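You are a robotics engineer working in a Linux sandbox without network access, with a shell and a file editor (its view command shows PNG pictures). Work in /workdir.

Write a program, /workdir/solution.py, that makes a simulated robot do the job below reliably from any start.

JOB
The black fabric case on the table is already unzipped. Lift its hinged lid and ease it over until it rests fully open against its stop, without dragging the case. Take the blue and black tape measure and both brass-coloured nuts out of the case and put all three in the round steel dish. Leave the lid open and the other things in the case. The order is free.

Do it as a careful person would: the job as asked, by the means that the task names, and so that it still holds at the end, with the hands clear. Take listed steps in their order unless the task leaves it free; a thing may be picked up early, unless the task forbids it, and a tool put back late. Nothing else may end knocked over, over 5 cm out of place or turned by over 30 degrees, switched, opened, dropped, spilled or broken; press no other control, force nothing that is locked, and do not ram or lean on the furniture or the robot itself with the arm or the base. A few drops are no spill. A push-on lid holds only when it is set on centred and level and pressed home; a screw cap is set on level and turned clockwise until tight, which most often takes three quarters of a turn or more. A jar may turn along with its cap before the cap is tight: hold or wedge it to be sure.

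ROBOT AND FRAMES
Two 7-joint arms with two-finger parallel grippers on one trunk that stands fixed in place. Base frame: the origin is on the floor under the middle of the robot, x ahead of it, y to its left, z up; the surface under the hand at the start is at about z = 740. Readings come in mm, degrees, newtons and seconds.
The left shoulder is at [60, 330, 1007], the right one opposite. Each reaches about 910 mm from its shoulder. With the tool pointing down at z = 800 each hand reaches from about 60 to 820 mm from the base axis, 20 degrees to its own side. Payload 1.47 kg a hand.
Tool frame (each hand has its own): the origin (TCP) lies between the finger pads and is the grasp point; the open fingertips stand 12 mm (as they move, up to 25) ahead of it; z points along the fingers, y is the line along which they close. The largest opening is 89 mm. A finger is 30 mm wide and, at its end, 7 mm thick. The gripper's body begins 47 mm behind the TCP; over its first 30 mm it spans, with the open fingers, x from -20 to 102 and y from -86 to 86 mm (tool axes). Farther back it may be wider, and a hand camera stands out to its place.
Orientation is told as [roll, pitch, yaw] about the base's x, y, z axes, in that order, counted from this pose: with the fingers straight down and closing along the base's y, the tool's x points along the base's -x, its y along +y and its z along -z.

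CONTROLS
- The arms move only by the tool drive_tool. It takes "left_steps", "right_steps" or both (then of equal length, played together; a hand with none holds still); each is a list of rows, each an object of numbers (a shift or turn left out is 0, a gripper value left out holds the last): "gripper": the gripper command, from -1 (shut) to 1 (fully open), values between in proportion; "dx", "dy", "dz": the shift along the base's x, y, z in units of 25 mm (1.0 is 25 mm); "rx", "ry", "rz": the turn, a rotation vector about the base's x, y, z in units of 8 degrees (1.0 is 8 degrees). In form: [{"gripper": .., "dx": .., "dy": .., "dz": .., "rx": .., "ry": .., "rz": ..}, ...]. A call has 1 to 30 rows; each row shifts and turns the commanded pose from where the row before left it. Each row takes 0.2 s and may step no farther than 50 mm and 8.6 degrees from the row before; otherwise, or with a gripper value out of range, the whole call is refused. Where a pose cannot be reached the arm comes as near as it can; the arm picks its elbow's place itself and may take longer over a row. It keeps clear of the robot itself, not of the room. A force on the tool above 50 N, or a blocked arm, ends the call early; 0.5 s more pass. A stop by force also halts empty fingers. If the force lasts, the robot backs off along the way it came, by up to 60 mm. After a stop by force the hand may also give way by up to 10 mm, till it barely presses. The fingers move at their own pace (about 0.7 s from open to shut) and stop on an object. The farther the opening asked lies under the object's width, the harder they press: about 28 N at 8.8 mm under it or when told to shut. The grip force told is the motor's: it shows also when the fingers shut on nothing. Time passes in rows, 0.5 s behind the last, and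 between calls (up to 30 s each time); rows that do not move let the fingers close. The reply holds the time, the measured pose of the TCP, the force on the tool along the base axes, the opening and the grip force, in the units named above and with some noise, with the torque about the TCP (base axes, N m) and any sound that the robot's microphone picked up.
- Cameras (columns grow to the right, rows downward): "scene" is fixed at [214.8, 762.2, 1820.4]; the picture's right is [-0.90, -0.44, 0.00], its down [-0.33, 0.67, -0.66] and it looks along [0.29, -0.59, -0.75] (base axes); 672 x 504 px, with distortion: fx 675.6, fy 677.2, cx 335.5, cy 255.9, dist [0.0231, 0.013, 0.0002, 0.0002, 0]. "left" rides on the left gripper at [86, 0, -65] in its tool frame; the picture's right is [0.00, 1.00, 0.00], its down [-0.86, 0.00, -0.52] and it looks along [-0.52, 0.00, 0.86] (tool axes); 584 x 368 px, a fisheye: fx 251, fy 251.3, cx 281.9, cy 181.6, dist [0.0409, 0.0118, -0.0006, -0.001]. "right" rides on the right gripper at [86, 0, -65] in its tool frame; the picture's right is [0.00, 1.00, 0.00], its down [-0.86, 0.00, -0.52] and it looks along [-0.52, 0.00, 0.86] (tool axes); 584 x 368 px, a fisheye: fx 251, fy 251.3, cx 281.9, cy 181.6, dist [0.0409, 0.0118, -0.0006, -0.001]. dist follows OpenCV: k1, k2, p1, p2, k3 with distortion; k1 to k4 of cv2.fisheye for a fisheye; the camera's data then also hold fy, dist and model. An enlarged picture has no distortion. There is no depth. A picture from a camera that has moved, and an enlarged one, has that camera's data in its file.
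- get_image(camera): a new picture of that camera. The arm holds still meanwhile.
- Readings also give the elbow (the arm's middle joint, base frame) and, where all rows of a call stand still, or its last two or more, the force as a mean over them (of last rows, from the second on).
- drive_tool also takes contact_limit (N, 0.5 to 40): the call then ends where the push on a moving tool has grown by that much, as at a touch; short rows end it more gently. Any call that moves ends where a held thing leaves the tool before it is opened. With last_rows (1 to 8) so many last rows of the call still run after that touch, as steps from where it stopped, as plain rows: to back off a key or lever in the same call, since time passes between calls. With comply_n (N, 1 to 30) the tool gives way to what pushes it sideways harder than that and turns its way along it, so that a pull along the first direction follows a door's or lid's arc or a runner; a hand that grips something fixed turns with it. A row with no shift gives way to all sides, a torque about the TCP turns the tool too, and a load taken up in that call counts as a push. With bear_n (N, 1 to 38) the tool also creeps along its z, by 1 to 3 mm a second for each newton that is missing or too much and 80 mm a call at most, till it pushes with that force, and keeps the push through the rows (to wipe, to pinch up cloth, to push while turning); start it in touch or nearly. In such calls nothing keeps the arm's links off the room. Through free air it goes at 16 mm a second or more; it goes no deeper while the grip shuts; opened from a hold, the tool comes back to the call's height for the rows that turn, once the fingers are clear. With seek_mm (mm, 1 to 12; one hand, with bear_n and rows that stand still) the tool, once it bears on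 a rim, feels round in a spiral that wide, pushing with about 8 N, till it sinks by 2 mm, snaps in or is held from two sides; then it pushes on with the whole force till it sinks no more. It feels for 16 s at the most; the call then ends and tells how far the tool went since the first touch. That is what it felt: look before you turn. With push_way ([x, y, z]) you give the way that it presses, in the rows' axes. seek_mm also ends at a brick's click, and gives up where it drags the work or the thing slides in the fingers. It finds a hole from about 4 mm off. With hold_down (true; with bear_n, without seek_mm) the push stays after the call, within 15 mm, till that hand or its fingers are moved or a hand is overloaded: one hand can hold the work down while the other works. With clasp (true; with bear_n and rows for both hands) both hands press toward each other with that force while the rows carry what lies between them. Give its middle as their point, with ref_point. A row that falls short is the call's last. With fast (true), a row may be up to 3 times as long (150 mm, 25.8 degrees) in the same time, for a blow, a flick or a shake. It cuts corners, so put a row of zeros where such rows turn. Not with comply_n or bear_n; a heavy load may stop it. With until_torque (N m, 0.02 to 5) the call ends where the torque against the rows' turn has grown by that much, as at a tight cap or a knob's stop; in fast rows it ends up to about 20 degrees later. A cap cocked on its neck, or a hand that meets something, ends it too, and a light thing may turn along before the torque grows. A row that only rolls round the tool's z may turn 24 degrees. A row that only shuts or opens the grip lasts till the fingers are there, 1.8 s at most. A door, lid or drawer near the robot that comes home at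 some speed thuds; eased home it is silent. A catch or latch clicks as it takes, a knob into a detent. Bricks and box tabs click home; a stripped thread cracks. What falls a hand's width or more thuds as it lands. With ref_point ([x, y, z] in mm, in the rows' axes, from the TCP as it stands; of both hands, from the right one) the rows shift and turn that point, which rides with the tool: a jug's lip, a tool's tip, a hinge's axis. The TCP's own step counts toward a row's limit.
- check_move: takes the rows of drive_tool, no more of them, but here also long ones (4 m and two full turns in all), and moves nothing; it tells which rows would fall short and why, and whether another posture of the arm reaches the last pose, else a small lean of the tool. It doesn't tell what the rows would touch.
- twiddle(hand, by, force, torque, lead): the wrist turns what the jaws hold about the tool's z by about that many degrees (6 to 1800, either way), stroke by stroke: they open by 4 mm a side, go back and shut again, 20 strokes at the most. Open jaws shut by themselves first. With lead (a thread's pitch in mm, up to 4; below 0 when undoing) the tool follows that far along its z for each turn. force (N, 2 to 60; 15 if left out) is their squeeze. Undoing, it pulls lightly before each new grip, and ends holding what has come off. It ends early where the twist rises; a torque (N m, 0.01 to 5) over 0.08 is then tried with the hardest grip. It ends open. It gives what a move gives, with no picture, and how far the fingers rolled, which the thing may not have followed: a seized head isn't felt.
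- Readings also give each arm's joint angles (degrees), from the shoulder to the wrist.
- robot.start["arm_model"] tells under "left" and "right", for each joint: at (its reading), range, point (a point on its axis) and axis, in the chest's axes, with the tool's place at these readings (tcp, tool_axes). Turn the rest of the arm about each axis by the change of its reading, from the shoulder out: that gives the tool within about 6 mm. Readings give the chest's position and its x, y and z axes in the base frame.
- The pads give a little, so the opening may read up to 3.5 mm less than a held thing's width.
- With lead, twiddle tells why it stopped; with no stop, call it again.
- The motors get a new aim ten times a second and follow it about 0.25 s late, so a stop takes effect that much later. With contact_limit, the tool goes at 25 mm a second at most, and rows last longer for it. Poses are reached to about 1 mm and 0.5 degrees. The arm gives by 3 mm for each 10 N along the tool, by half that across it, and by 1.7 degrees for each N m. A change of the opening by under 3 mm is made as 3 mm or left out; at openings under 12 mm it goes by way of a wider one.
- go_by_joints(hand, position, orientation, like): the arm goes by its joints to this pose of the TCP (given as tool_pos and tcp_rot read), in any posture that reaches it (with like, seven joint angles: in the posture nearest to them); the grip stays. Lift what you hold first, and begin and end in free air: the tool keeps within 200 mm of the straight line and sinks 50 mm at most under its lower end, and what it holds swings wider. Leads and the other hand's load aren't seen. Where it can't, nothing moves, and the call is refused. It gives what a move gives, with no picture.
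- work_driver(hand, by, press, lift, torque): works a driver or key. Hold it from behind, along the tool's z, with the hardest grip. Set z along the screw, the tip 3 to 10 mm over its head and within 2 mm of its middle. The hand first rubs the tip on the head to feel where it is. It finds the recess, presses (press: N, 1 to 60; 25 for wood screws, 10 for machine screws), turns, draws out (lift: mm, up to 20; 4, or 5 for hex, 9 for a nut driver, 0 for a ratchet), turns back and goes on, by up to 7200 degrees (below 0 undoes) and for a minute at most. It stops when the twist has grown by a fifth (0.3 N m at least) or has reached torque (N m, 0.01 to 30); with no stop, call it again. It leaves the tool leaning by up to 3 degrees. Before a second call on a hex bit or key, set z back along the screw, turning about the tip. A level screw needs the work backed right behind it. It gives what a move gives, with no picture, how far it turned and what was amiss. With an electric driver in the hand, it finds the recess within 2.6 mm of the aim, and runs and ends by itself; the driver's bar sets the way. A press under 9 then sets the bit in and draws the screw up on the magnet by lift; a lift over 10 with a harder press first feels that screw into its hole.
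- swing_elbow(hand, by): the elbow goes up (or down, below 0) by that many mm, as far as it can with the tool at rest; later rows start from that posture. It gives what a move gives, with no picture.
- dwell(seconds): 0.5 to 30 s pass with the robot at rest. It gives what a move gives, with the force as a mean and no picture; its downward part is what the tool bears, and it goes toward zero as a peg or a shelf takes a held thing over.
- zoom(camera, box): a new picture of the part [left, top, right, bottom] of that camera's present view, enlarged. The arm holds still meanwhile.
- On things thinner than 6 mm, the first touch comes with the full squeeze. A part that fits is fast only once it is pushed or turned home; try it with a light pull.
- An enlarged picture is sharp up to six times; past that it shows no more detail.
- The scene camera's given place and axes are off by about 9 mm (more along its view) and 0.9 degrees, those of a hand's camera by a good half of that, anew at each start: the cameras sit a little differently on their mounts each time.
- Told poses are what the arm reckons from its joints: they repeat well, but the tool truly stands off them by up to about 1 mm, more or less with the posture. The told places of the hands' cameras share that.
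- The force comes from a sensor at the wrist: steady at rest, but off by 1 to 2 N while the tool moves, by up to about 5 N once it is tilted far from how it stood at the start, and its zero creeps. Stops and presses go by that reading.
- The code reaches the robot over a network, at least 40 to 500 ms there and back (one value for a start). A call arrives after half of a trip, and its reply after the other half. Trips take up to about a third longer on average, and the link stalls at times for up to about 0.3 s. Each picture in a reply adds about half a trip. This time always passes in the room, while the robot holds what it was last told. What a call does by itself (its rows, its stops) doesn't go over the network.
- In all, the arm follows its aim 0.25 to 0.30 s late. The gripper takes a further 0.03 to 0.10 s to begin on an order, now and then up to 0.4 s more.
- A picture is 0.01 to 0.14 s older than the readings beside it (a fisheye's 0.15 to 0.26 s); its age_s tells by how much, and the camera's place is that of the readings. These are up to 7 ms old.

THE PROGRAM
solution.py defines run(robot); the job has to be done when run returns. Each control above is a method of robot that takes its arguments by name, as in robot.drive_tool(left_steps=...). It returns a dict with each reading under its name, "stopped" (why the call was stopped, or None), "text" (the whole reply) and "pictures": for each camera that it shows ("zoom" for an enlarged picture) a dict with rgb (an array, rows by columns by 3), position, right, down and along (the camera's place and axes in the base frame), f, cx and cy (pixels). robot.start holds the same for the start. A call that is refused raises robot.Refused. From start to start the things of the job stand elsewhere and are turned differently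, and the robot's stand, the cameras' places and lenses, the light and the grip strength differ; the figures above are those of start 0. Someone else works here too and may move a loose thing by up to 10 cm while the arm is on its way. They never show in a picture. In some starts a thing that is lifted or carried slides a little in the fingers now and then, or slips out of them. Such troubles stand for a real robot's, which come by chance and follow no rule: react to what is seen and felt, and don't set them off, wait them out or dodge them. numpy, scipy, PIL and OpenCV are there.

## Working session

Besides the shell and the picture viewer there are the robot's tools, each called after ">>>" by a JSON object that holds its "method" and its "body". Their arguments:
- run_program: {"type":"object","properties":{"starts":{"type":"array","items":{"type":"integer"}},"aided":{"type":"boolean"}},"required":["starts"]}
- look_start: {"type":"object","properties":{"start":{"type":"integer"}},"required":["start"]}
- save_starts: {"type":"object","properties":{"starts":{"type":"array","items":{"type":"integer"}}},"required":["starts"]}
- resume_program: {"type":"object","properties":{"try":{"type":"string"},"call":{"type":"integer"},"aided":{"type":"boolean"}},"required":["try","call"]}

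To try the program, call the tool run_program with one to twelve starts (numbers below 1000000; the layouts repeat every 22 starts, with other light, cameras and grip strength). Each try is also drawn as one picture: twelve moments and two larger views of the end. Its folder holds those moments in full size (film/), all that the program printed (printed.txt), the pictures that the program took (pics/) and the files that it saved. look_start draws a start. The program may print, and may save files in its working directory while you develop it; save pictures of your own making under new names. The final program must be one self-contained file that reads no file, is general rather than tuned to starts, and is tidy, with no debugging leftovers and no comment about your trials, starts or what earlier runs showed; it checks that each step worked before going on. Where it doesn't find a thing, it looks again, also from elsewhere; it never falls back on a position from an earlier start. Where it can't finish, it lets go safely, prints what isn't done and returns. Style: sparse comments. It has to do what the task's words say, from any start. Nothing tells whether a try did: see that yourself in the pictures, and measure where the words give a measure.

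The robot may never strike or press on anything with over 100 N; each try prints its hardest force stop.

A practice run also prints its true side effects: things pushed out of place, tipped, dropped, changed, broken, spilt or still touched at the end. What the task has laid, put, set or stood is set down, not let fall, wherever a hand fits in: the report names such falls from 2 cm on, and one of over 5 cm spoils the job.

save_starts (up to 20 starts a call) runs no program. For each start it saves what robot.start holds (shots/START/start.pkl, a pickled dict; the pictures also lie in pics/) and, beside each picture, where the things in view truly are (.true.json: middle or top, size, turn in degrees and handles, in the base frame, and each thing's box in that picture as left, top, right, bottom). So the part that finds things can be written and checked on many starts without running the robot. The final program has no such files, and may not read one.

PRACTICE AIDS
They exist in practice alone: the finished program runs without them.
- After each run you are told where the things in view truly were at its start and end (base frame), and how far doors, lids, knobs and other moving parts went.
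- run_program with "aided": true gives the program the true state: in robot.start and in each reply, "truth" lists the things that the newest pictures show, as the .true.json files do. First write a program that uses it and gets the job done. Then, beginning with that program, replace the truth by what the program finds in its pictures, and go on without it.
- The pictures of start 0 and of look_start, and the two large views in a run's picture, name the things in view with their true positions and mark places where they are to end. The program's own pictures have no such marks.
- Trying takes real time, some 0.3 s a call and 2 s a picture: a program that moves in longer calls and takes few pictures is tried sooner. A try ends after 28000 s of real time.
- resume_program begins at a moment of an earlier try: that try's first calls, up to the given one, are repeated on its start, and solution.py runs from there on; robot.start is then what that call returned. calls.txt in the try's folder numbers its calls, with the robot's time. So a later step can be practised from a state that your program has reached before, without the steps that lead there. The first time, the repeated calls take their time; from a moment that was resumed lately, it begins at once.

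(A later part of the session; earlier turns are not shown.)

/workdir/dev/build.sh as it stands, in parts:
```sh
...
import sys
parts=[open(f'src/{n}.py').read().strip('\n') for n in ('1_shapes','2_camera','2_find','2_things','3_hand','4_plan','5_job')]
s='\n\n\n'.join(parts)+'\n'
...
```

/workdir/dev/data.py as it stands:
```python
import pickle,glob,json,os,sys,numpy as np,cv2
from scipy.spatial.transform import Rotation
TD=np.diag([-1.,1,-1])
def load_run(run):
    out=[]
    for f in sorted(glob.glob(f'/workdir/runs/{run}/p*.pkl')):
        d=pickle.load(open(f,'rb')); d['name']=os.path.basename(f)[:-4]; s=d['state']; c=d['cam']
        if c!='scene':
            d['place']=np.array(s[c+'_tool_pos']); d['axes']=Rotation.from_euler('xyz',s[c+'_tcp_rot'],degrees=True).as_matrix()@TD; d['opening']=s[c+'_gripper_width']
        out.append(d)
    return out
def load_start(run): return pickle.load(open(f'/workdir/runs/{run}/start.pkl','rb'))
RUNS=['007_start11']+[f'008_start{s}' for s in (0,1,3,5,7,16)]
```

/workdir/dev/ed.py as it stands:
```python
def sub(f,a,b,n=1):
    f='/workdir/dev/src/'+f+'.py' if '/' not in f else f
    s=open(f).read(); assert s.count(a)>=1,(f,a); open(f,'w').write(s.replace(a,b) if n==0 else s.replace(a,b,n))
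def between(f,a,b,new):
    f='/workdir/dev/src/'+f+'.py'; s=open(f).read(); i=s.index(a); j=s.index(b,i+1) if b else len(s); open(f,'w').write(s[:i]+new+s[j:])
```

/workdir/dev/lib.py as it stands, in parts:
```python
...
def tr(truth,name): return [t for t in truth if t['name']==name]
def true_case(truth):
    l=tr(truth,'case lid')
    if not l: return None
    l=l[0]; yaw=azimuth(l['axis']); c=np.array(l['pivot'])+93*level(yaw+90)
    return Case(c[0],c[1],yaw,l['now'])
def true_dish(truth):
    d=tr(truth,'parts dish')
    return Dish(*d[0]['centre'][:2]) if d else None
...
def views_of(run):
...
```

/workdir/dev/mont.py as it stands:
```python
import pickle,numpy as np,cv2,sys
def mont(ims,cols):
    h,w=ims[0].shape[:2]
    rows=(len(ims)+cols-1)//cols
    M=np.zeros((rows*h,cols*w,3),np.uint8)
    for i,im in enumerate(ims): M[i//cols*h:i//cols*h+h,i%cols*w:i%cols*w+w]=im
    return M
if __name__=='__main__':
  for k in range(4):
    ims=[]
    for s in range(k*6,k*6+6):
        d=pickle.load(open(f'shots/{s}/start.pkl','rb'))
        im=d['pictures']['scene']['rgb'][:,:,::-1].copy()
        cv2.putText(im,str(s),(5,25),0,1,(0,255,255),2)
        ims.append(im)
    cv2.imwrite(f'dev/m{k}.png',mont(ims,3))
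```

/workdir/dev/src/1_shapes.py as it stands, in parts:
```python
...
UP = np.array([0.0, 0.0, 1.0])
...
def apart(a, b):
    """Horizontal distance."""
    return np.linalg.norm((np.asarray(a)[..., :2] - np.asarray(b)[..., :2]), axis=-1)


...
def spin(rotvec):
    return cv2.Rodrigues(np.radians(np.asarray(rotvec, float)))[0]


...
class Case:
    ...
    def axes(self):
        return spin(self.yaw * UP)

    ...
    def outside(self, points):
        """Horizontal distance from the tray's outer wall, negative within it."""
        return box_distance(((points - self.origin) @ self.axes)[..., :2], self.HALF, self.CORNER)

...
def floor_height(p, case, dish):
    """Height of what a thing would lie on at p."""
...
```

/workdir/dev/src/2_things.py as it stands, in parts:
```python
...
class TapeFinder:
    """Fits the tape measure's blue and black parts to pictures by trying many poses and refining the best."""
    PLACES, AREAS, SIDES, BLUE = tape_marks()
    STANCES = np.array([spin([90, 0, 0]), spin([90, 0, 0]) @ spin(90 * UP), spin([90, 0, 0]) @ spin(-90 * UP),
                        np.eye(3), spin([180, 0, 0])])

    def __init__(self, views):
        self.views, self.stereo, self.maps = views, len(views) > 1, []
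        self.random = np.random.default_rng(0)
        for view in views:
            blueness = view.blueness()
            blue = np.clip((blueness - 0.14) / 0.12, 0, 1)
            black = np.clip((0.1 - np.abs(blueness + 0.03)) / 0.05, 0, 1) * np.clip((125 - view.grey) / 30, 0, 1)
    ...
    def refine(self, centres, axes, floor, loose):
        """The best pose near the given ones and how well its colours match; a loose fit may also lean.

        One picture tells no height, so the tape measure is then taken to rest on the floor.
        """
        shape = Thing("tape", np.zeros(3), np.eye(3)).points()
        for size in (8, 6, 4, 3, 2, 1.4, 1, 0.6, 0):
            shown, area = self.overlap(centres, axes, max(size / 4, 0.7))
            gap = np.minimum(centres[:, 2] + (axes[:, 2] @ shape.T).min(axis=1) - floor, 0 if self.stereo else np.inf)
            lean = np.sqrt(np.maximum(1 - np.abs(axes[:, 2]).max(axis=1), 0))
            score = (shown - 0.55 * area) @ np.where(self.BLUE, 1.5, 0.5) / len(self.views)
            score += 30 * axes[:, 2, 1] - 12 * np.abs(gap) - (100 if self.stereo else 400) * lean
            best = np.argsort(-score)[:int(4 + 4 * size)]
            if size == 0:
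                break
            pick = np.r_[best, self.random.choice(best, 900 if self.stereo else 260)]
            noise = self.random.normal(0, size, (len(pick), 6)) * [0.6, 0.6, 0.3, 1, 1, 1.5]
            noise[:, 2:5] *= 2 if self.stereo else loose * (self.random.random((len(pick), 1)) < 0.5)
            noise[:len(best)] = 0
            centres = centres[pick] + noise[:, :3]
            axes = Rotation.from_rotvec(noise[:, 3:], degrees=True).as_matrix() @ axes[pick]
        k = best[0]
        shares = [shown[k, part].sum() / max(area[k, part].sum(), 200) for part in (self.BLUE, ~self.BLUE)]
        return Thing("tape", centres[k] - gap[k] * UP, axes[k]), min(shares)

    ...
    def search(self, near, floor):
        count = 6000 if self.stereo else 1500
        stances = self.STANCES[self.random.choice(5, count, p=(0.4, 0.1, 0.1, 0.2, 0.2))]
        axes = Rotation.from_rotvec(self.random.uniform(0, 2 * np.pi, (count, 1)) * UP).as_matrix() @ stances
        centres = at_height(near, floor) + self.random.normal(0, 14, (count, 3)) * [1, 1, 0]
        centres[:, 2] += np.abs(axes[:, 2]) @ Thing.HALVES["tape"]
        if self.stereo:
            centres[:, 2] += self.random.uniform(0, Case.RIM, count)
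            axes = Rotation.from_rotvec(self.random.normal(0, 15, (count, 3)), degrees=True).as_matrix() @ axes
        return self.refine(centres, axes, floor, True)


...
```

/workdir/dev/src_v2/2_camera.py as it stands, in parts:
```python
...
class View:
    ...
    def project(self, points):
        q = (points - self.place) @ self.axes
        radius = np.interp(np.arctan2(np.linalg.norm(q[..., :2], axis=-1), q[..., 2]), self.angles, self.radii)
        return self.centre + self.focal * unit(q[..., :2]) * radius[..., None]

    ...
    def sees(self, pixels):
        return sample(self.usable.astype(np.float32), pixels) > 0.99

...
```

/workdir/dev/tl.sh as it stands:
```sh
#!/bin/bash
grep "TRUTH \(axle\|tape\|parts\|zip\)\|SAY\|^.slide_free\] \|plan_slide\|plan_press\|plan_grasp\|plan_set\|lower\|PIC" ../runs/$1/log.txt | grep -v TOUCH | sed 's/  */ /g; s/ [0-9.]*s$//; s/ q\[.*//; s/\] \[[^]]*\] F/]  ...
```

View /workdir/dev/v.png

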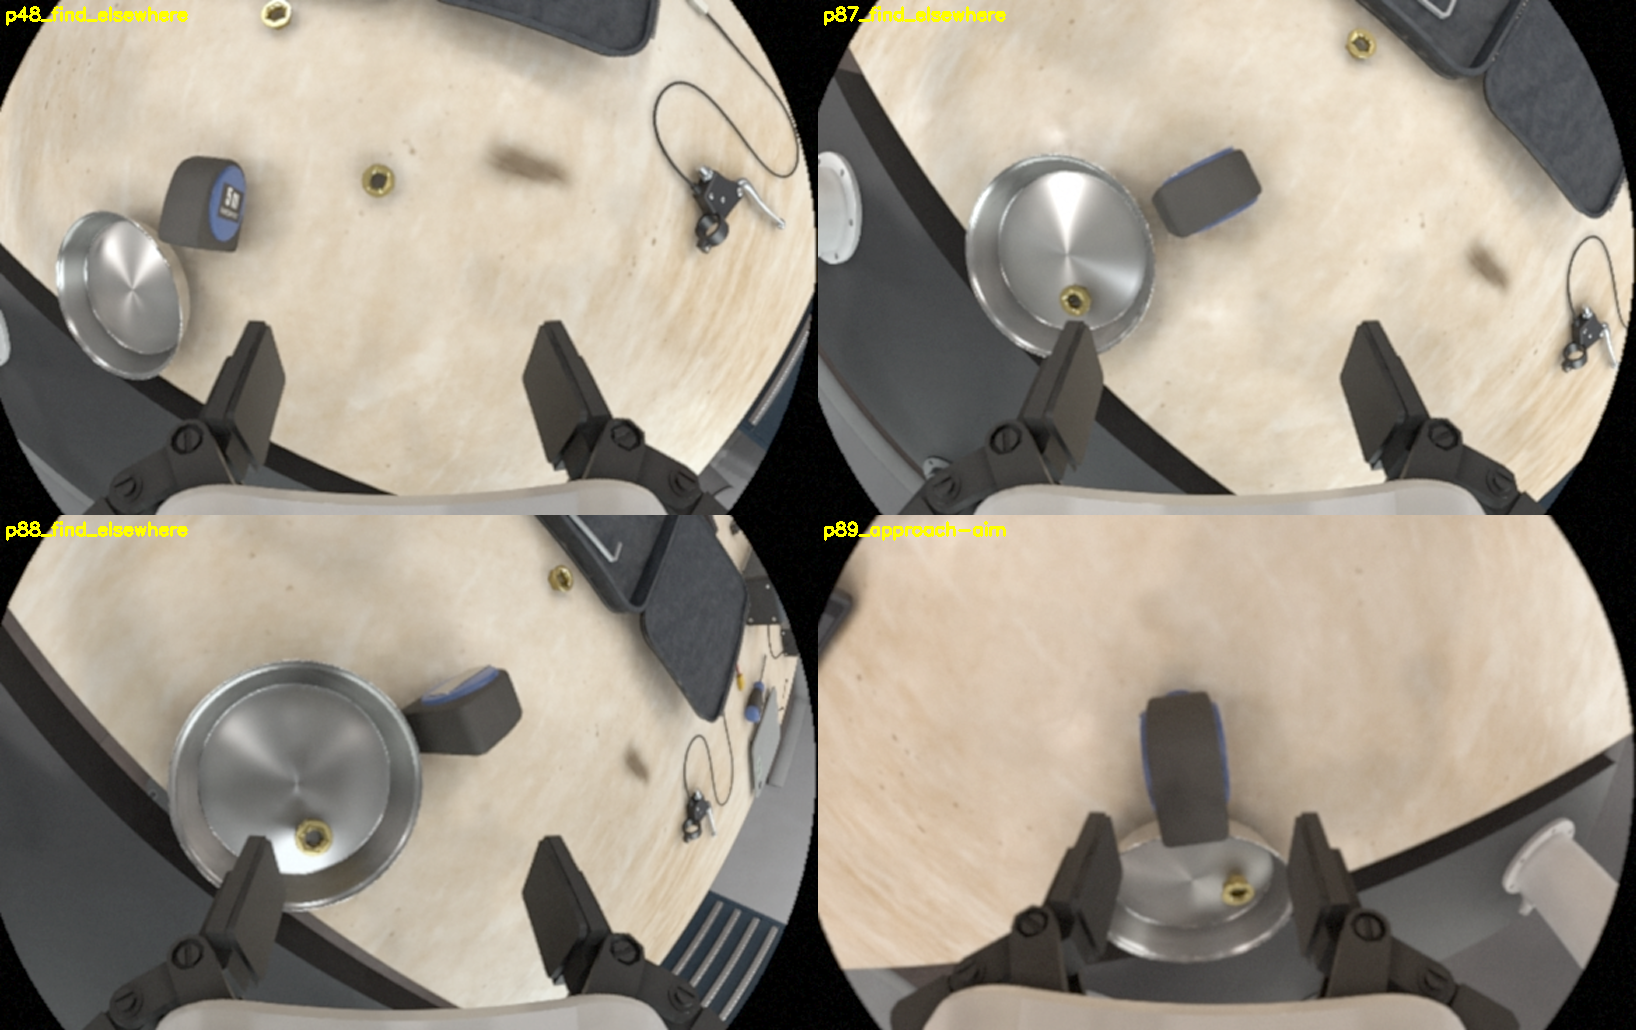

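```bash
cd /workdir/dev; ./tl.sh 020_start69 10 50 | grep -v "^ PIC\|TRUTH tape\|TRUTH zip" | head -60; echo =======; ./tl.sh 020_start67 20 100 | grep -v "^ PIC" | head -60
```

```text
 plan_set_down [[362.9, 146.3, 798.9], ..]
SAY FAULT tape 0.37
SAY the tape slipped out of the fingers
 plan_grasp Grasp([677.5, 163.4, 774.2] swing[11.0, -4.0, 0.0] head-21 o89.0 c35.5 r0.0)
 plan_set_down [[385.3, 166.5, 787.6], ..]
 TRUTH axle nut [759.0, 103.0, 748.0] -71.0 0 [743.0, 754.0]
 lower 3.88
 plan_grasp Grasp([761.0, 103.0, 771.4] swing[2.0, -12.0, 0.0] head12 o44 c6.6 r0.0)
 TRUTH axle nut [704.0, 154.0, 748.0] -69.0 0 [743.0, 754.0]
SAY the nut is not where it was
 plan_grasp Grasp([754.5, 177.1, 769.6] swing[-1.0, -4.0, 0.0] head-12 o44 c3.3 r0.0)
 lower -0.90
 plan_set_down [[367.6, 124.8, 780.9], ..]
SAY FAULT nut 0.64
SAY the nut slipped out of the fingers
 TRUTH axle nut [578.0, 99.0, 750.0] -171.0 90 [740.0, 759.0]
 plan_grasp Grasp([704.9, 152.9, 768.5] swing[0.0, -0.0, 0.0] head-15 o44 c0.3 r0.0)
 lower -0.94
 plan_set_down [[379.5, 123.4, 780.4], ..]
SAY FAULT nut 0.37
SAY the nut slipped out of the fingers
 TRUTH axle nut [627.0, 149.0, 773.0] -63.0 0 [768.0, 779.0]
 plan_grasp Grasp([578.4, 98.3, 765.5] swing[0.0, -0.0, 0.0] head-24 o44 c0.0 r0.0)
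 lower -1.14
 plan_set_down [[379.5, 123.7, 780.0], ..]
 TRUTH axle nut [380.0, 124.0, 803.0] 92.0 89 [793.0, 813.0]
 lower 0.40
 TRUTH axle nut [380.0, 123.0, 764.0] 93.0 90 [754.0, 773.0]
 plan_grasp None
 plan_grasp None
 plan_slide [33.8, 9.1, 0.0]
 plan_press None
 plan_press None
SAY no hand reaches the nut
 plan_grasp None
 plan_grasp None
 plan_slide [33.8, 9.1, 0.0]
 plan_press None
 plan_press None
SAY no hand reaches the nut
 plan_grasp None
 plan_grasp None
 plan_slide [33.8, 9.1, 0.0]
 plan_press None
 plan_press None
SAY no hand reaches the nut
 plan_grasp None
 plan_grasp None
 plan_slide [33.8, 9.1, 0.0]
 plan_press None
 plan_press None
SAY no hand reaches the nut
=======
 TRUTH tape measure [471.0, -119.0, 770.0] -40.0 90 [754.0, 786.0]
 plan_grasp Grasp([762.3, 98.4, 771.4] swing[-4.0, -11.0, 0.0] head-18 o44 c5.6 r0.0)
 lower -1.95
 plan_set_down [[506.3, -75.7, 781.7], ..]
SAY FAULT nut 0.45
SAY the nut slipped out of the fingers
 TRUTH axle nut [666.0, 66.0, 748.0] 64.0 180 [743.0, 754.0]
 plan_grasp Grasp([755.0, 173.0, 769.6] swing[-1.0, -4.0, 0.0] head-13 o44 c3.5 r0.0)
 lower -1.80
 plan_set_down [[495.1, -71.2, 780.7], ..]
SAY FAULT nut 0.92
SAY the nut slipped out of the fingers
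 TRUTH axle nut [550.0, -85.0, 750.0] 96.0 90 [735.0, 764.0]
 plan_grasp Grasp([670.9, 74.3, 769.4] swing[0.0, -0.0, 0.0] head21 o36 c22.7 r5.3)
 lower -1.56
 plan_set_down [[495.6, -71.9, 784.9], ..]
 TRUTH axle nut [493.0, -77.0, 799.0] 104.0 180 [793.0, 804.0]
 lower 0.11
 TRUTH axle nut [492.0, -76.0, 759.0] 119.0 180 [754.0, 765.0]
 plan_grasp Grasp([556.4, -79.7, 770.8] swing[9.0, -4.0, 0.0] head26 o36 c41.0 r0.0)
 lower 19.48
SAY the fingers did not get down beside the nut
 plan_grasp Grasp([556.2, -79.6, 770.8] swing[9.0, -4.0, 0.0] head26 o36 c50.2 r0.0)
 lower 14.58
SAY the fingers did not get down beside the nut
 plan_grasp Grasp([556.3, -80.2, 770.8] swing[9.0, -4.0, 0.0] head26 o36 c59.3 r0.0)
 lower 9.28
SAY the fingers did not get down beside the nut
 TRUTH tape measure [468.0, -121.0, 770.0] -40.0 90 [754.0, 786.0]
 TRUTH axle nut [489.0, -77.0, 759.0] 119.0 180 [754.0, 765.0]
 plan_grasp Grasp([556.9, -79.6, 770.8] swing[9.0, -4.0, 0.0] head26 o36 c62.5 r0.0)
 plan_slide [21.7, 12.5, 0.0]
 plan_press Grasp([561.2, -80.8, 777.3] swing[4.0, -7.0, 0.0] head26 o44.0 c9.0 r0.0)
[slide_free] t456.9 right [560.0, -81.3, 802.4] F[-0.5, -0.1, -0.1] w0.0
 lower 7.85
[slide_free] t461.5 right [581.4, -69.1, 781.4] F[-0.4, 0.0, -0.1] w0.0
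[slide_free] t462.9 right [580.8, -68.9, 822.0] F[-0.7, -0.1, 0.2] w0.0
 TRUTH axle nut [554.0, -82.0, 745.0] 45.0 0 [740.0, 751.0]
 plan_grasp Grasp([553.6, -82.7, 769.6] swing[-1.0, -20.0, 0.0] head-3 o44 c32.9 r0.0)
 plan_slide [21.7, 12.5, 0.0]
 plan_press Grasp([559.3, -80.6, 777.3] swing[4.0, -7.0, 0.0] head27 o44.0 c3.5 r0.0)
[slide_free] t505.5 right [560.1, -80.3, 802.2] F[-0.6, -0.1, 0.3] w0.0
[slide_free] t507.3 right [560.6, -79.2, 779.5] F[-0.3, 0.1, 0.2] w0.0
 lower -0.25
[slide_free] t512.0 right [582.4, -67.6, 775.9] F[-1.3, -0.8, 2.4] w0.0
[slide_free] t513.5 right [582.4, -66.9, 814.4] F[-0.4, -0.1, -0.1] w0.0
 TRUTH axle nut [574.0, -72.0, 745.0] 45.0 0 [740.0, 751.0]
SAY the left hand did not get to its place
 plan_grasp Grasp([573.9, -73.3, 765.5] swing[0.0, -0.0, 0.0] head27 o44 c3.0 r0.0)
 lower -1.94
 plan_set_down [[475.2, -66.9, 779.6], ..]
 TRUTH axle nut [475.0, -68.0, 799.0] 106.0 0 [793.0, 804.0]
 lower 32.20
 TRUTH axle nut [427.0, -134.0, 901.0] 44.0 15 [892.0, 909.0]
 TRUTH axle nut [384.0, -55.0, 874.0] 48.0 24 [864.0, 884.0]
 plan_set_down [[505.9, -88.4, 779.6], ..]
 TRUTH axle nut [505.0, -90.0, 799.0] 58.0 5 [793.0, 806.0]
 lower 31.20
 plan_set_down [[505.5, -88.5, 779.6], ..]
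 lower 11.00
```

```bash
cd /workdir/dev; R=../runs/020_start69; n=$(grep -n "TRUTH axle nut \[380.0, 124.0, 803" $R/log.txt | cut -d: -f1); sed -n "$((n-14)),$((n+14))p" $R/log.txt | sed 's/  */ /g; s/ [0-9.]*s$//; s/ q\[.*\]//' | cut -c1-140; echo =====; R=../runs/020_start67; n=$(grep -n "lower 32.20" $R/log.txt | cut -d: -f1); sed -n "$((n-14)),$((n+48))p" $R/log.txt | grep -v "search_dish\|carry\]" | sed 's/  */ /g; s/ [0-9.]*s$//; s/ q\[.*\]//' | cut -c1-150; grep -B3 "left hand did not" $R/log.txt | cut -c1-250
```

```text
 nuts_in [[nut[575.6, 100.3, 745.5], True]]
[pick_up-get_around] t251.2 left [575.6, 99.9, 768.3] [0.1, 0.1, 156.1] F[-0.3, -0.1, 0.1] w43.9
[pick_up-get_around] t253.3 left [575.7, 99.9, 764.4] [0.1, 0.1, 156.1] F[-0.3, 0.0, 0.9] w43.9 stopped in row 7 (left hand): TOUCH
 lower -1.14
[pick_up-get_around] t254.4 left [575.6, 99.8, 766.7] [0.1, 0.1, 156.1] F[-0.4, -0.1, 0.4] w43.9
[pick_up-lift] t256.0 left [575.6, 99.8, 766.5] [0.1, 0.1, 156.1] F[-0.6, 0.0, 0.3] w11.2
[pick_up-lift] t257.2 left [575.3, 99.5, 781.7] [0.1, 0.1, 156.1] F[-0.1, -0.1, -0.2] w11.2
 plan_set_down [[379.5, 123.7, 780.0], ..]
 plan_carry [[508.5, 107.9, 836.5], [432.9, 117.2, 820.1], [379.5, 123.7, 820.1]]
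[set_down-carry] t259.6 left [575.6, 99.8, 836.8] [0.0, 0.1, 156.1] F[-0.2, 0.1, 0.1] w11.2
[set_down-carry] t262.2 left [508.5, 108.1, 836.3] [0.0, 0.0, 92.5] F[-0.1, -0.2, -0.1] w11.2
[set_down-carry] t263.6 left [432.3, 117.3, 821.0] [0.0, 0.0, 92.6] F[-0.3, 0.0, 0.1] w11.2
[set_down-carry] t264.9 left [380.6, 123.6, 820.1] [0.4, 0.2, 92.6] F[0.0, -0.1, 0.2] w11.2
 PIC 36 left set_down
 TRUTH axle nut [380.0, 124.0, 803.0] 92.0 89 [793.0, 813.0]
 fit_dish Fit([377.9, 165.1] s0.58)
[set_down] t266.7 left [379.0, 123.2, 819.8] [0.0, 0.0, 92.6] F[0.0, 0.1, -0.1] w11.2
[set_down] t269.5 left [380.6, 122.8, 782.6] [-0.1, 0.4, 92.7] F[-0.4, 0.1, 0.1] w11.2
[set_down] t271.3 left [380.9, 122.4, 780.4] [-0.1, 0.4, 92.7] F[-0.3, 0.0, 0.3] w11.2 stopped in row 6 (left hand): TOUCH
 lower 0.40
[set_down] t272.7 left [380.9, 122.4, 780.4] [-0.1, 0.4, 92.7] F[-0.4, -0.1, 0.1] w20.9
[set_down] t274.6 left [380.4, 122.8, 865.6] [-0.2, 0.4, 92.7] F[-0.4, 0.0, 0.1] w20.9
[take_stock] t275.4 left [380.0, 122.7, 879.9] [-0.1, 0.4, 92.7] F[-0.4, 0.3, 0.1] w20.9
[take_stock] t277.9 left [325.6, 193.3, 919.4] [-0.1, 19.8, 152.8] F[-0.2, -0.3, -0.6] w88.4
 PIC 37 left take_stock
 TRUTH axle nut [380.0, 123.0, 764.0] 93.0 90 [754.0, 773.0]
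 search_dish [[[377.4, 165.9], 0.97], [[341.4, 167.9], 0.37], [[389.4, 133.9], 0.28]]
 fit_dish Fit([377.8, 166.1] s0.95)
 tape [tape[374.1, 176.2, 769.5] n0 z[0.0, 0.0, 1.0], 0.00]
=====
[pick_up-get_around] t552.0 right [576.2, -72.1, 766.0] [0.1, 0.0, -153.5] F[-0.7, -0.3, -0.1] w44.4
[pick_up-lift] t553.7 right [575.0, -71.6, 766.1] [0.2, 0.5, -153.5] F[-0.7, -0.4, -0.1] w21.6
[pick_up-lift] t555.0 right [575.2, -72.2, 781.2] [0.2, 0.5, -153.5] F[-0.4, 0.1, -0.3] w21.6
 plan_set_down [[475.2, -66.9, 779.6], ..]
 plan_carry [[575.0, -72.0, 836.1], [533.7, -69.9, 819.7], [475.2, -66.9, 819.7]]
 PIC 73 right set_down
 TRUTH axle nut [475.0, -68.0, 799.0] 106.0 0 [793.0, 804.0]
 fit_dish Fit([471.5, -110.7] s0.60)
[set_down] t564.7 right [473.3, -68.4, 818.8] [0.1, 0.5, -91.8] F[-0.6, -0.6, -0.2] w21.6
[set_down] t566.2 right [473.5, -68.3, 811.8] [0.1, 0.5, -91.8] F[-0.3, -0.4, 0.0] w21.2 stopped in row 4 (right hand): TOUCH
 lower 32.20
[set_down] t567.1 right [472.4, -68.6, 819.0] [0.6, 0.7, -91.8] F[-0.6, -0.4, -0.1] w21.2
[set_down-take_stock] t568.2 right [472.6, -69.1, 880.2] [0.5, 0.7, -91.9] F[-0.4, -0.7, -0.6] w21.2
[set_down-take_stock] t570.7 right [421.9, -136.1, 920.6] [-0.2, 20.0, -151.5] F[-0.6, 0.0, -0.1] w21.2
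 PIC 74 right set_down-take_stock
 TRUTH axle nut [427.0, -134.0, 901.0] 44.0 15 [892.0, 909.0]
 fit_dish Fit([471.6, -110.2] s0.99)
 tape [tape[465.0, -121.2, 769.5] n49 z[0.0, 0.0, -1.0], 0.00]
 nuts_in [[nut[489.9, -78.1, 759.0], True]]
[set_down-take_stock] t573.3 right [376.3, -51.2, 892.4] [21.0, 19.0, -144.6] F[-0.6, -0.4, -0.9] w21.2
 PIC 75 right set_down-take_stock
 TRUTH axle nut [384.0, -55.0, 874.0] 48.0 24 [864.0, 884.0]
 fit_dish Fit([471.8, -110.6] s0.99)
 tape [tape[468.0, -124.7, 769.5] n-128 z[0.0, 0.0, -1.0], 0.92]
 stock None [nut[490.1, -78.5, 759.0], tape[468.0, -124.7, 769.5] n-128 z[0.0, 0.0, -1.0]]
 plan_set_down [[505.9, -88.4, 779.6], ..]
 plan_carry [[380.9, -52.6, 836.1], [419.7, -63.7, 819.7], [505.9, -88.4, 819.7]]
 PIC 76 right set_down
 TRUTH axle nut [505.0, -90.0, 799.0] 58.0 5 [793.0, 806.0]
 fit_dish Fit([471.3, -109.7] s0.66)
[set_down] t581.6 right [505.5, -87.6, 819.6] [0.2, 0.4, -136.9] F[-0.6, -0.2, -0.1] w21.2
[set_down] t583.1 right [505.2, -87.4, 810.8] [0.3, 0.8, -137.3] F[-0.5, -0.3, -0.1] w21.2 stopped in row 4 (right hand): TOUCH
 lower 31.20
[set_down] t584.0 right [505.9, -87.4, 820.0] [0.2, 0.3, -136.8] F[-0.2, -0.2, 0.0] w21.2
[set_down-take_stock] t585.1 right [505.7, -88.1, 880.5] [0.2, 0.3, -136.8] F[-0.4, -0.3, 0.0] w21.2
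[set_down-take_stock] t586.6 right [419.5, -137.5, 919.4] [0.0, 20.5, -152.0] F[-1.0, 0.0, 0.0] w21.2
 PIC 77 right set_down-take_stock
 fit_dish Fit([471.5, -110.2] s1.00)
 tape [tape[464.2, -121.9, 769.5] n47 z[0.0, 0.0, -1.0], 0.00]
 nuts_in [[nut[489.9, -78.1, 759.0], True]]
[set_down-take_stock] t589.3 right [374.3, -52.7, 893.2] [20.9, 18.8, -144.8] F[-0.2, -0.8, -0.4] w21.2
 PIC 78 right set_down-take_stock
 fit_dish Fit([471.4, -110.7] s1.00)
 tape [tape[466.8, -125.8, 769.5] n-128 z[0.0, 0.0, -1.0], 0.92]
 stock None [nut[489.8, -78.6, 759.0], tape[466.8, -125.8, 769.5] n-128 z[0.0, 0.0, -1.0]]
 plan_set_down [[505.5, -88.5, 779.6], ..]
 plan_carry [[380.1, -54.4, 836.1], [414.7, -63.8, 819.7], [505.5, -88.5, 819.7]]
 PIC 79 right set_down
 fit_dish Fit([471.3, -109.6] s0.66)
     nuts_in [[nut[933.5, -605.9, 745.5], False], [nut[1143.3, 100.8, 745.5], False], [nut[500.7, -89.0, 759.0], True], [nut[952.9, 188.3, 745.5], False], [nut[942.2, 220.8, 745.5], True]]  0.0s
[find_elsewhere-table_looks] t526.1 left [663.1, -62.2, 1009.0] [0.1, 20.0, 147.3] F[-0.4, -0.1, 0.1] w88.7 q[63.0, 81.5, 27.0]
[find_elsewhere-table_looks] t527.2 left [662.8, -62.2, 1009.1] [0.1, 20.0, 147.3] F[-0.1, -0.1, 0.8] w88.7 q[63.1, 82.5, 27.3]
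SAY the left hand did not get to its place
```

```bash
cd /workdir/dev; grep -l "tape is not where" ../runs/0*/printed.txt; cat > t_tape3.py <<'P'
from lib import *
import sys,time,multiprocessing as mp
cv2.setNumThreads(1)
def one(run):
    P=views_of(run); out=[]; case=dish=None; done=set()
    for p in P:
        case=true_case(p['truth']) or case; dish=true_dish(p['truth']) or dish
        t=tr(p['truth'],'tape measure')
        if not t or p['cam']=='scene' or not case or not dish: continue
        t=t[0]; c=np.array(t['centre']); v=p['view']
        if t['foot_top_z'][0]>765 or np.linalg.norm(v.place-c)>330 or not v.sees(v.project(c[None]))[0] or case.angle<160: continue
        if not any(k in p['tag'] for k in ('find_in','take_stock','elsewhere','aim','two_sides','get_around')): continue
        key=(p['tag'],*np.round(c/5),*np.round(v.place/30))
        natural=t['tilt']<3
        if natural: key=(p['tag'],case.outside(c)<0)
        if key in done or apart(v.place,c)>190: continue
        done.add(key)
        f,m=TapeFinder([v]).search(c+[5,-5,0],floor_height(c,case,dish))
        out.append((run,p['name'],t['tilt'],round(float(apart(f.centre,c)),1),round(f.centre[2]-c[2],1),round(float(m),2),f.axes[2].round(1).tolist()))
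    return out
runs=[os.path.basename(r) for r in sorted(glob.glob('/workdir/runs/0[12]*')) if os.path.exists(r+'/start.pkl')]
runs=[r for r in runs if 'FAULT tape' in open(f'/workdir/runs/{r}/printed.txt').read() or r.startswith('019')]
with mp.Pool() as p: R=sum(p.map(one,runs),[])
pickle.dump(R,open(sys.argv[1],'wb'))
for name,sel in (('upright',lambda t:t<3),('flat',lambda t:85<t<95),('other',lambda t:not(t<3 or 85<t<95))):
    A=np.array([r[3:6] for r in R if sel(r[2])]); ok=A[:,2]>0.6
    print(name,len(A),'accepted',ok.sum(),'err pct',np.percentile(A[ok,0],[50,90,100]).round(1),'dz',np.percentile(np.abs(A[ok,1]),[50,90,100]).round(1))
print(sorted(set(r[2] for r in R)))
P
time OMP_NUM_THREADS=1 python3 t_tape3.py before.pkl
```

```text
../runs/011_start18/printed.txt
../runs/020_start64/printed.txt
../runs/020_start67/printed.txt
upright 86 accepted 83 err pct [1.6 2.9 4.3] dz [0.5 1.7 2.7]
flat 53 accepted 31 err pct [ 3.7  7.  34.4] dz [ 0.5  3.5 19.5]
other 44 accepted 28 err pct [ 5.2 13.  20.9] dz [ 2.8 16.5 21.5]
[0, 1, 5, 13, 23, 71, 74, 90, 103]
real	0m40.566s
user	1m11.896s
sys	0m3.590s
```

```bash
cd /workdir/dev; cp -r src src_v3; python3 - <<'P'
from ed import *
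sub('2_things','''    STANCES = np.array([spin([90, 0, 0]), spin([90, 0, 0]) @ spin(90 * UP), spin([90, 0, 0]) @ spin(-90 * UP),
                        np.eye(3), spin([180, 0, 0])])''','''    STANCES = np.array([spin([90, 0, 0]) @ spin(roll * UP) for roll in (0, 103, -103)] + [np.eye(3), spin([180, 0, 0])])''')
sub('2_things','''np.abs(axes[:, 2]).max(axis=1), 0))''','''(axes[:, 2] @ self.STANCES[:, 2].T).max(axis=1), 0))''')
sub('2_things','p=(0.4, 0.1, 0.1, 0.2, 0.2)','p=(0.3, 0.17, 0.17, 0.18, 0.18)')
sub('2_things','count = 6000 if self.stereo else 1500','count = 6000 if self.stereo else 2500')
P
OMP_NUM_THREADS=1 python3 t_tape3.py after.pkl; python3 - <<'P'
import pickle
B,A=(pickle.load(open(f'/workdir/dev/{n}.pkl','rb')) for n in('before','after'))
for b,a in zip(B,A):
    if b[2]>3 and (not 85<b[2]<95 or max(a[3]*(a[5]>.6),b[3]*(b[5]>.6))>6): print(b[0],b[1][:12],b[2],*b[3:],'|',*a[3:])
P
```

```text
upright 86 accepted 83 err pct [1.6 2.9 4. ] dz [0.7 1.9 2.9]
flat 53 accepted 30 err pct [ 3.6  6.6 12.6] dz [0.5 2.1 5. ]
other 44 accepted 25 err pct [ 6.7 10.9 21.5] dz [ 4.8 17.9 21.2]
[0, 1, 5, 13, 23, 71, 74, 90, 103]
011_start10 p11_find_in_ 23 8.6 -6.0 0.84 [-0.1, 1.0, 0.1] | 9.7 -6.5 0.82 [-0.1, 1.0, 0.1]
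011_start10 p12_pick_up- 23 7.7 -6.0 0.83 [1.0, 0.0, 0.0] | 6.4 -6.2 0.85 [1.0, -0.2, 0.1]
011_start10 p13_pick_up- 23 6.2 -7.0 0.88 [1.0, 0.0, 0.0] | 8.6 -6.5 0.81 [-0.1, 1.0, -0.0]
011_start18 p11_find_in_ 74 7.2 -21.5 0.89 [0.0, 0.0, -1.0] | 7.3 -21.2 0.89 [0.1, 0.0, -1.0]
011_start18 p12_pick_up- 74 20.9 -15.4 0.87 [0.2, -0.1, -1.0] | 21.5 -17.4 0.85 [0.2, -0.1, -1.0]
011_start18 p173_take_st 90 34.4 19.5 0.65 [-1.0, 0.0, 0.0] | 36.2 17.0 0.41 [0.0, 1.0, 0.0]
011_start18 p18_pick_up- 74 10.8 -20.8 0.9 [0.1, 0.0, -1.0] | 7.1 -21.1 0.91 [-0.1, -0.0, -1.0]
011_start18 p19_pick_up- 74 14.7 -19.1 0.84 [0.1, 0.0, -1.0] | 8.5 -18.3 0.9 [-0.1, 0.0, -1.0]
011_start21 p11_find_in_ 13 3.6 -1.8 0.93 [0.1, 1.0, -0.0] | 2.5 -0.2 0.94 [0.2, 1.0, 0.0]
011_start21 p12_pick_up- 13 4.3 -0.3 0.95 [0.2, 1.0, -0.0] | 6.7 -1.7 0.93 [0.1, 1.0, -0.1]
011_start21 p13_pick_up- 13 12.2 -4.0 0.89 [0.0, 1.0, 0.0] | 9.7 -2.6 0.92 [0.1, 1.0, 0.1]
020_start64 p103_find_el 103 2.3 3.0 0.4 [-1.0, -0.1, -0.1] | 3.8 2.8 0.38 [-1.0, -0.2, -0.1]
020_start64 p104_find_el 103 3.7 1.2 0.66 [-0.0, 1.0, 0.1] | 3.9 0.8 0.65 [-0.0, 1.0, 0.1]
020_start64 p105_from_tw 103 3.6 3.2 0.31 [-1.0, -0.1, -0.1] | 1.9 3.2 0.3 [-1.0, -0.1, -0.1]
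020_start64 p106_from_tw 103 5.0 1.3 0.69 [-0.0, 1.0, 0.1] | 4.8 2.0 0.69 [-0.0, 1.0, 0.1]
020_start64 p107_approac 103 30.1 1.0 0.3 [0.0, 1.0, -0.1] | 30.9 0.6 0.28 [-0.0, 1.0, -0.0]
020_start64 p119_find_el 103 1.8 3.1 0.18 [-1.0, -0.0, -0.1] | 2.9 2.3 0.12 [-1.0, -0.3, -0.1]
020_start64 p120_find_el 103 7.6 2.3 0.49 [-1.0, -0.0, 0.0] | 9.1 2.7 0.54 [0.0, 1.0, -0.3]
020_start64 p141_set_dow 103 1.8 2.8 0.8 [-1.0, 0.0, -0.0] | 9.5 1.3 0.47 [-0.0, 1.0, -0.1]
020_start64 p143_take_st 103 2.0 2.7 0.63 [-1.0, -0.0, 0.0] | 5.2 1.3 0.5 [-0.0, 1.0, -0.1]
020_start64 p144_take_st 103 11.1 -0.5 0.46 [0.0, 1.0, 0.0] | 14.0 -0.5 0.45 [0.0, 1.0, 0.0]
020_start64 p146_take_st 103 11.2 -0.5 0.47 [0.0, 1.0, 0.0] | 15.8 -0.5 0.43 [0.0, 1.0, 0.0]
020_start64 p185_find_el 103 2.6 3.0 0.58 [-1.0, -0.0, -0.1] | 1.6 2.5 0.57 [-1.0, -0.2, 0.1]
020_start64 p186_find_el 103 3.3 -0.5 0.55 [0.0, 1.0, 0.0] | 3.2 -0.5 0.55 [0.0, 1.0, 0.0]
020_start64 p18_take_sto 103 24.3 -0.5 0.19 [0.0, 1.0, 0.0] | 24.3 -0.5 0.19 [0.0, 1.0, 0.0]
020_start64 p20_take_sto 103 0.8 2.5 0.68 [-1.0, -0.0, -0.0] | 4.9 0.7 0.52 [-0.0, 1.0, -0.0]
020_start64 p26_find_els 103 2.9 3.4 0.17 [-1.0, -0.1, 0.1] | 3.9 3.0 0.1 [-1.0, -0.1, -0.1]
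020_start64 p27_find_els 103 14.9 1.2 0.55 [0.0, 1.0, -0.1] | 15.1 1.7 0.54 [0.0, 1.0, -0.1]
020_start64 p48_find_els 103 2.7 2.6 0.74 [-1.0, 0.0, -0.0] | 0.0 0.0 0.72 [-0.0, 1.0, 0.0]
020_start64 p49_approach 103 3.0 2.5 0.7 [-1.0, -0.0, -0.0] | 3.0 -0.2 0.62 [0.0, 1.0, 0.0]
020_start64 p50_approach 103 6.7 -0.2 0.56 [-0.0, 1.0, 0.0] | 5.4 -0.4 0.56 [-0.0, 1.0, 0.0]
020_start64 p76_find_els 103 3.3 2.8 0.77 [-1.0, 0.0, -0.1] | 3.5 0.4 0.7 [-0.0, 1.0, 0.1]
020_start64 p80_set_down 103 1.9 1.0 0.39 [-0.0, 1.0, -0.1] | 2.1 0.3 0.39 [0.0, 1.0, -0.1]
020_start64 p82_take_sto 103 4.1 1.1 0.31 [-0.0, 1.0, -0.1] | 1.8 1.4 0.29 [-0.0, 1.0, -0.1]
020_start66 p11_find_in_ 5 1.1 -2.5 0.96 [0.0, 1.0, 0.0] | 1.1 -2.5 0.96 [0.0, 1.0, 0.0]
020_start66 p12_approach 5 1.9 -1.2 0.97 [-0.0, 1.0, -0.0] | 2.2 -1.8 0.95 [-0.0, 1.0, -0.0]
020_start66 p13_approach 5 2.5 -1.5 0.94 [-0.0, 1.0, 0.0] | 2.0 -0.9 0.96 [-0.0, 1.0, 0.0]
020_start66 p14_pick_up- 5 1.5 -2.5 0.93 [0.0, 1.0, 0.0] | 1.3 -2.5 0.93 [0.0, 1.0, 0.0]
020_start67 p11_find_in_ 71 5.4 -13.0 0.92 [0.0, 0.0, -1.0] | 5.3 -13.0 0.92 [0.0, 0.0, -1.0]
020_start67 p12_approach 71 5.7 -2.8 0.97 [-0.1, 0.3, -1.0] | 10.7 -4.8 0.93 [-0.1, 0.2, -1.0]
020_start67 p14_from_two 71 1.5 -13.0 0.0 [0.0, 0.0, -1.0] | 1.5 -13.0 0.0 [0.0, 0.0, -1.0]
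020_start67 p15_from_two 71 6.8 -13.0 0.91 [0.0, 0.0, -1.0] | 6.9 -13.0 0.91 [0.0, 0.0, -1.0]
020_start67 p16_approach 71 10.0 -13.0 0.82 [0.0, 0.0, -1.0] | 9.9 -13.0 0.82 [0.0, 0.0, -1.0]
020_start67 p17_approach 71 10.9 -13.0 0.83 [0.0, 0.0, -1.0] | 11.0 -13.0 0.82 [0.0, 0.0, -1.0]
020_start67 p18_pick_up- 71 19.1 -11.8 0.77 [0.0, -0.0, -1.0] | 18.9 -10.8 0.81 [0.1, -0.0, -1.0]
020_start67 p43_approach 90 5.1 -0.5 0.9 [0.0, 0.0, 1.0] | 7.0 -0.5 0.9 [0.0, 0.0, -1.0]
020_start70 p11_find_in_ 90 6.5 -5.0 0.8 [0.0, 0.0, 1.0] | 6.5 -4.7 0.8 [0.0, -0.0, 1.0]
020_start70 p12_approach 90 7.1 -3.5 0.83 [0.0, -0.0, 1.0] | 5.9 -1.9 0.84 [0.1, -0.1, 1.0]
020_start70 p13_approach 90 7.0 -3.1 0.85 [0.1, -0.0, 1.0] | 7.7 -4.0 0.85 [0.0, 0.0, 1.0]
020_start70 p14_pick_up- 90 12.6 -5.0 0.72 [0.0, 0.0, -1.0] | 12.6 -5.0 0.72 [0.0, 0.0, -1.0]
```

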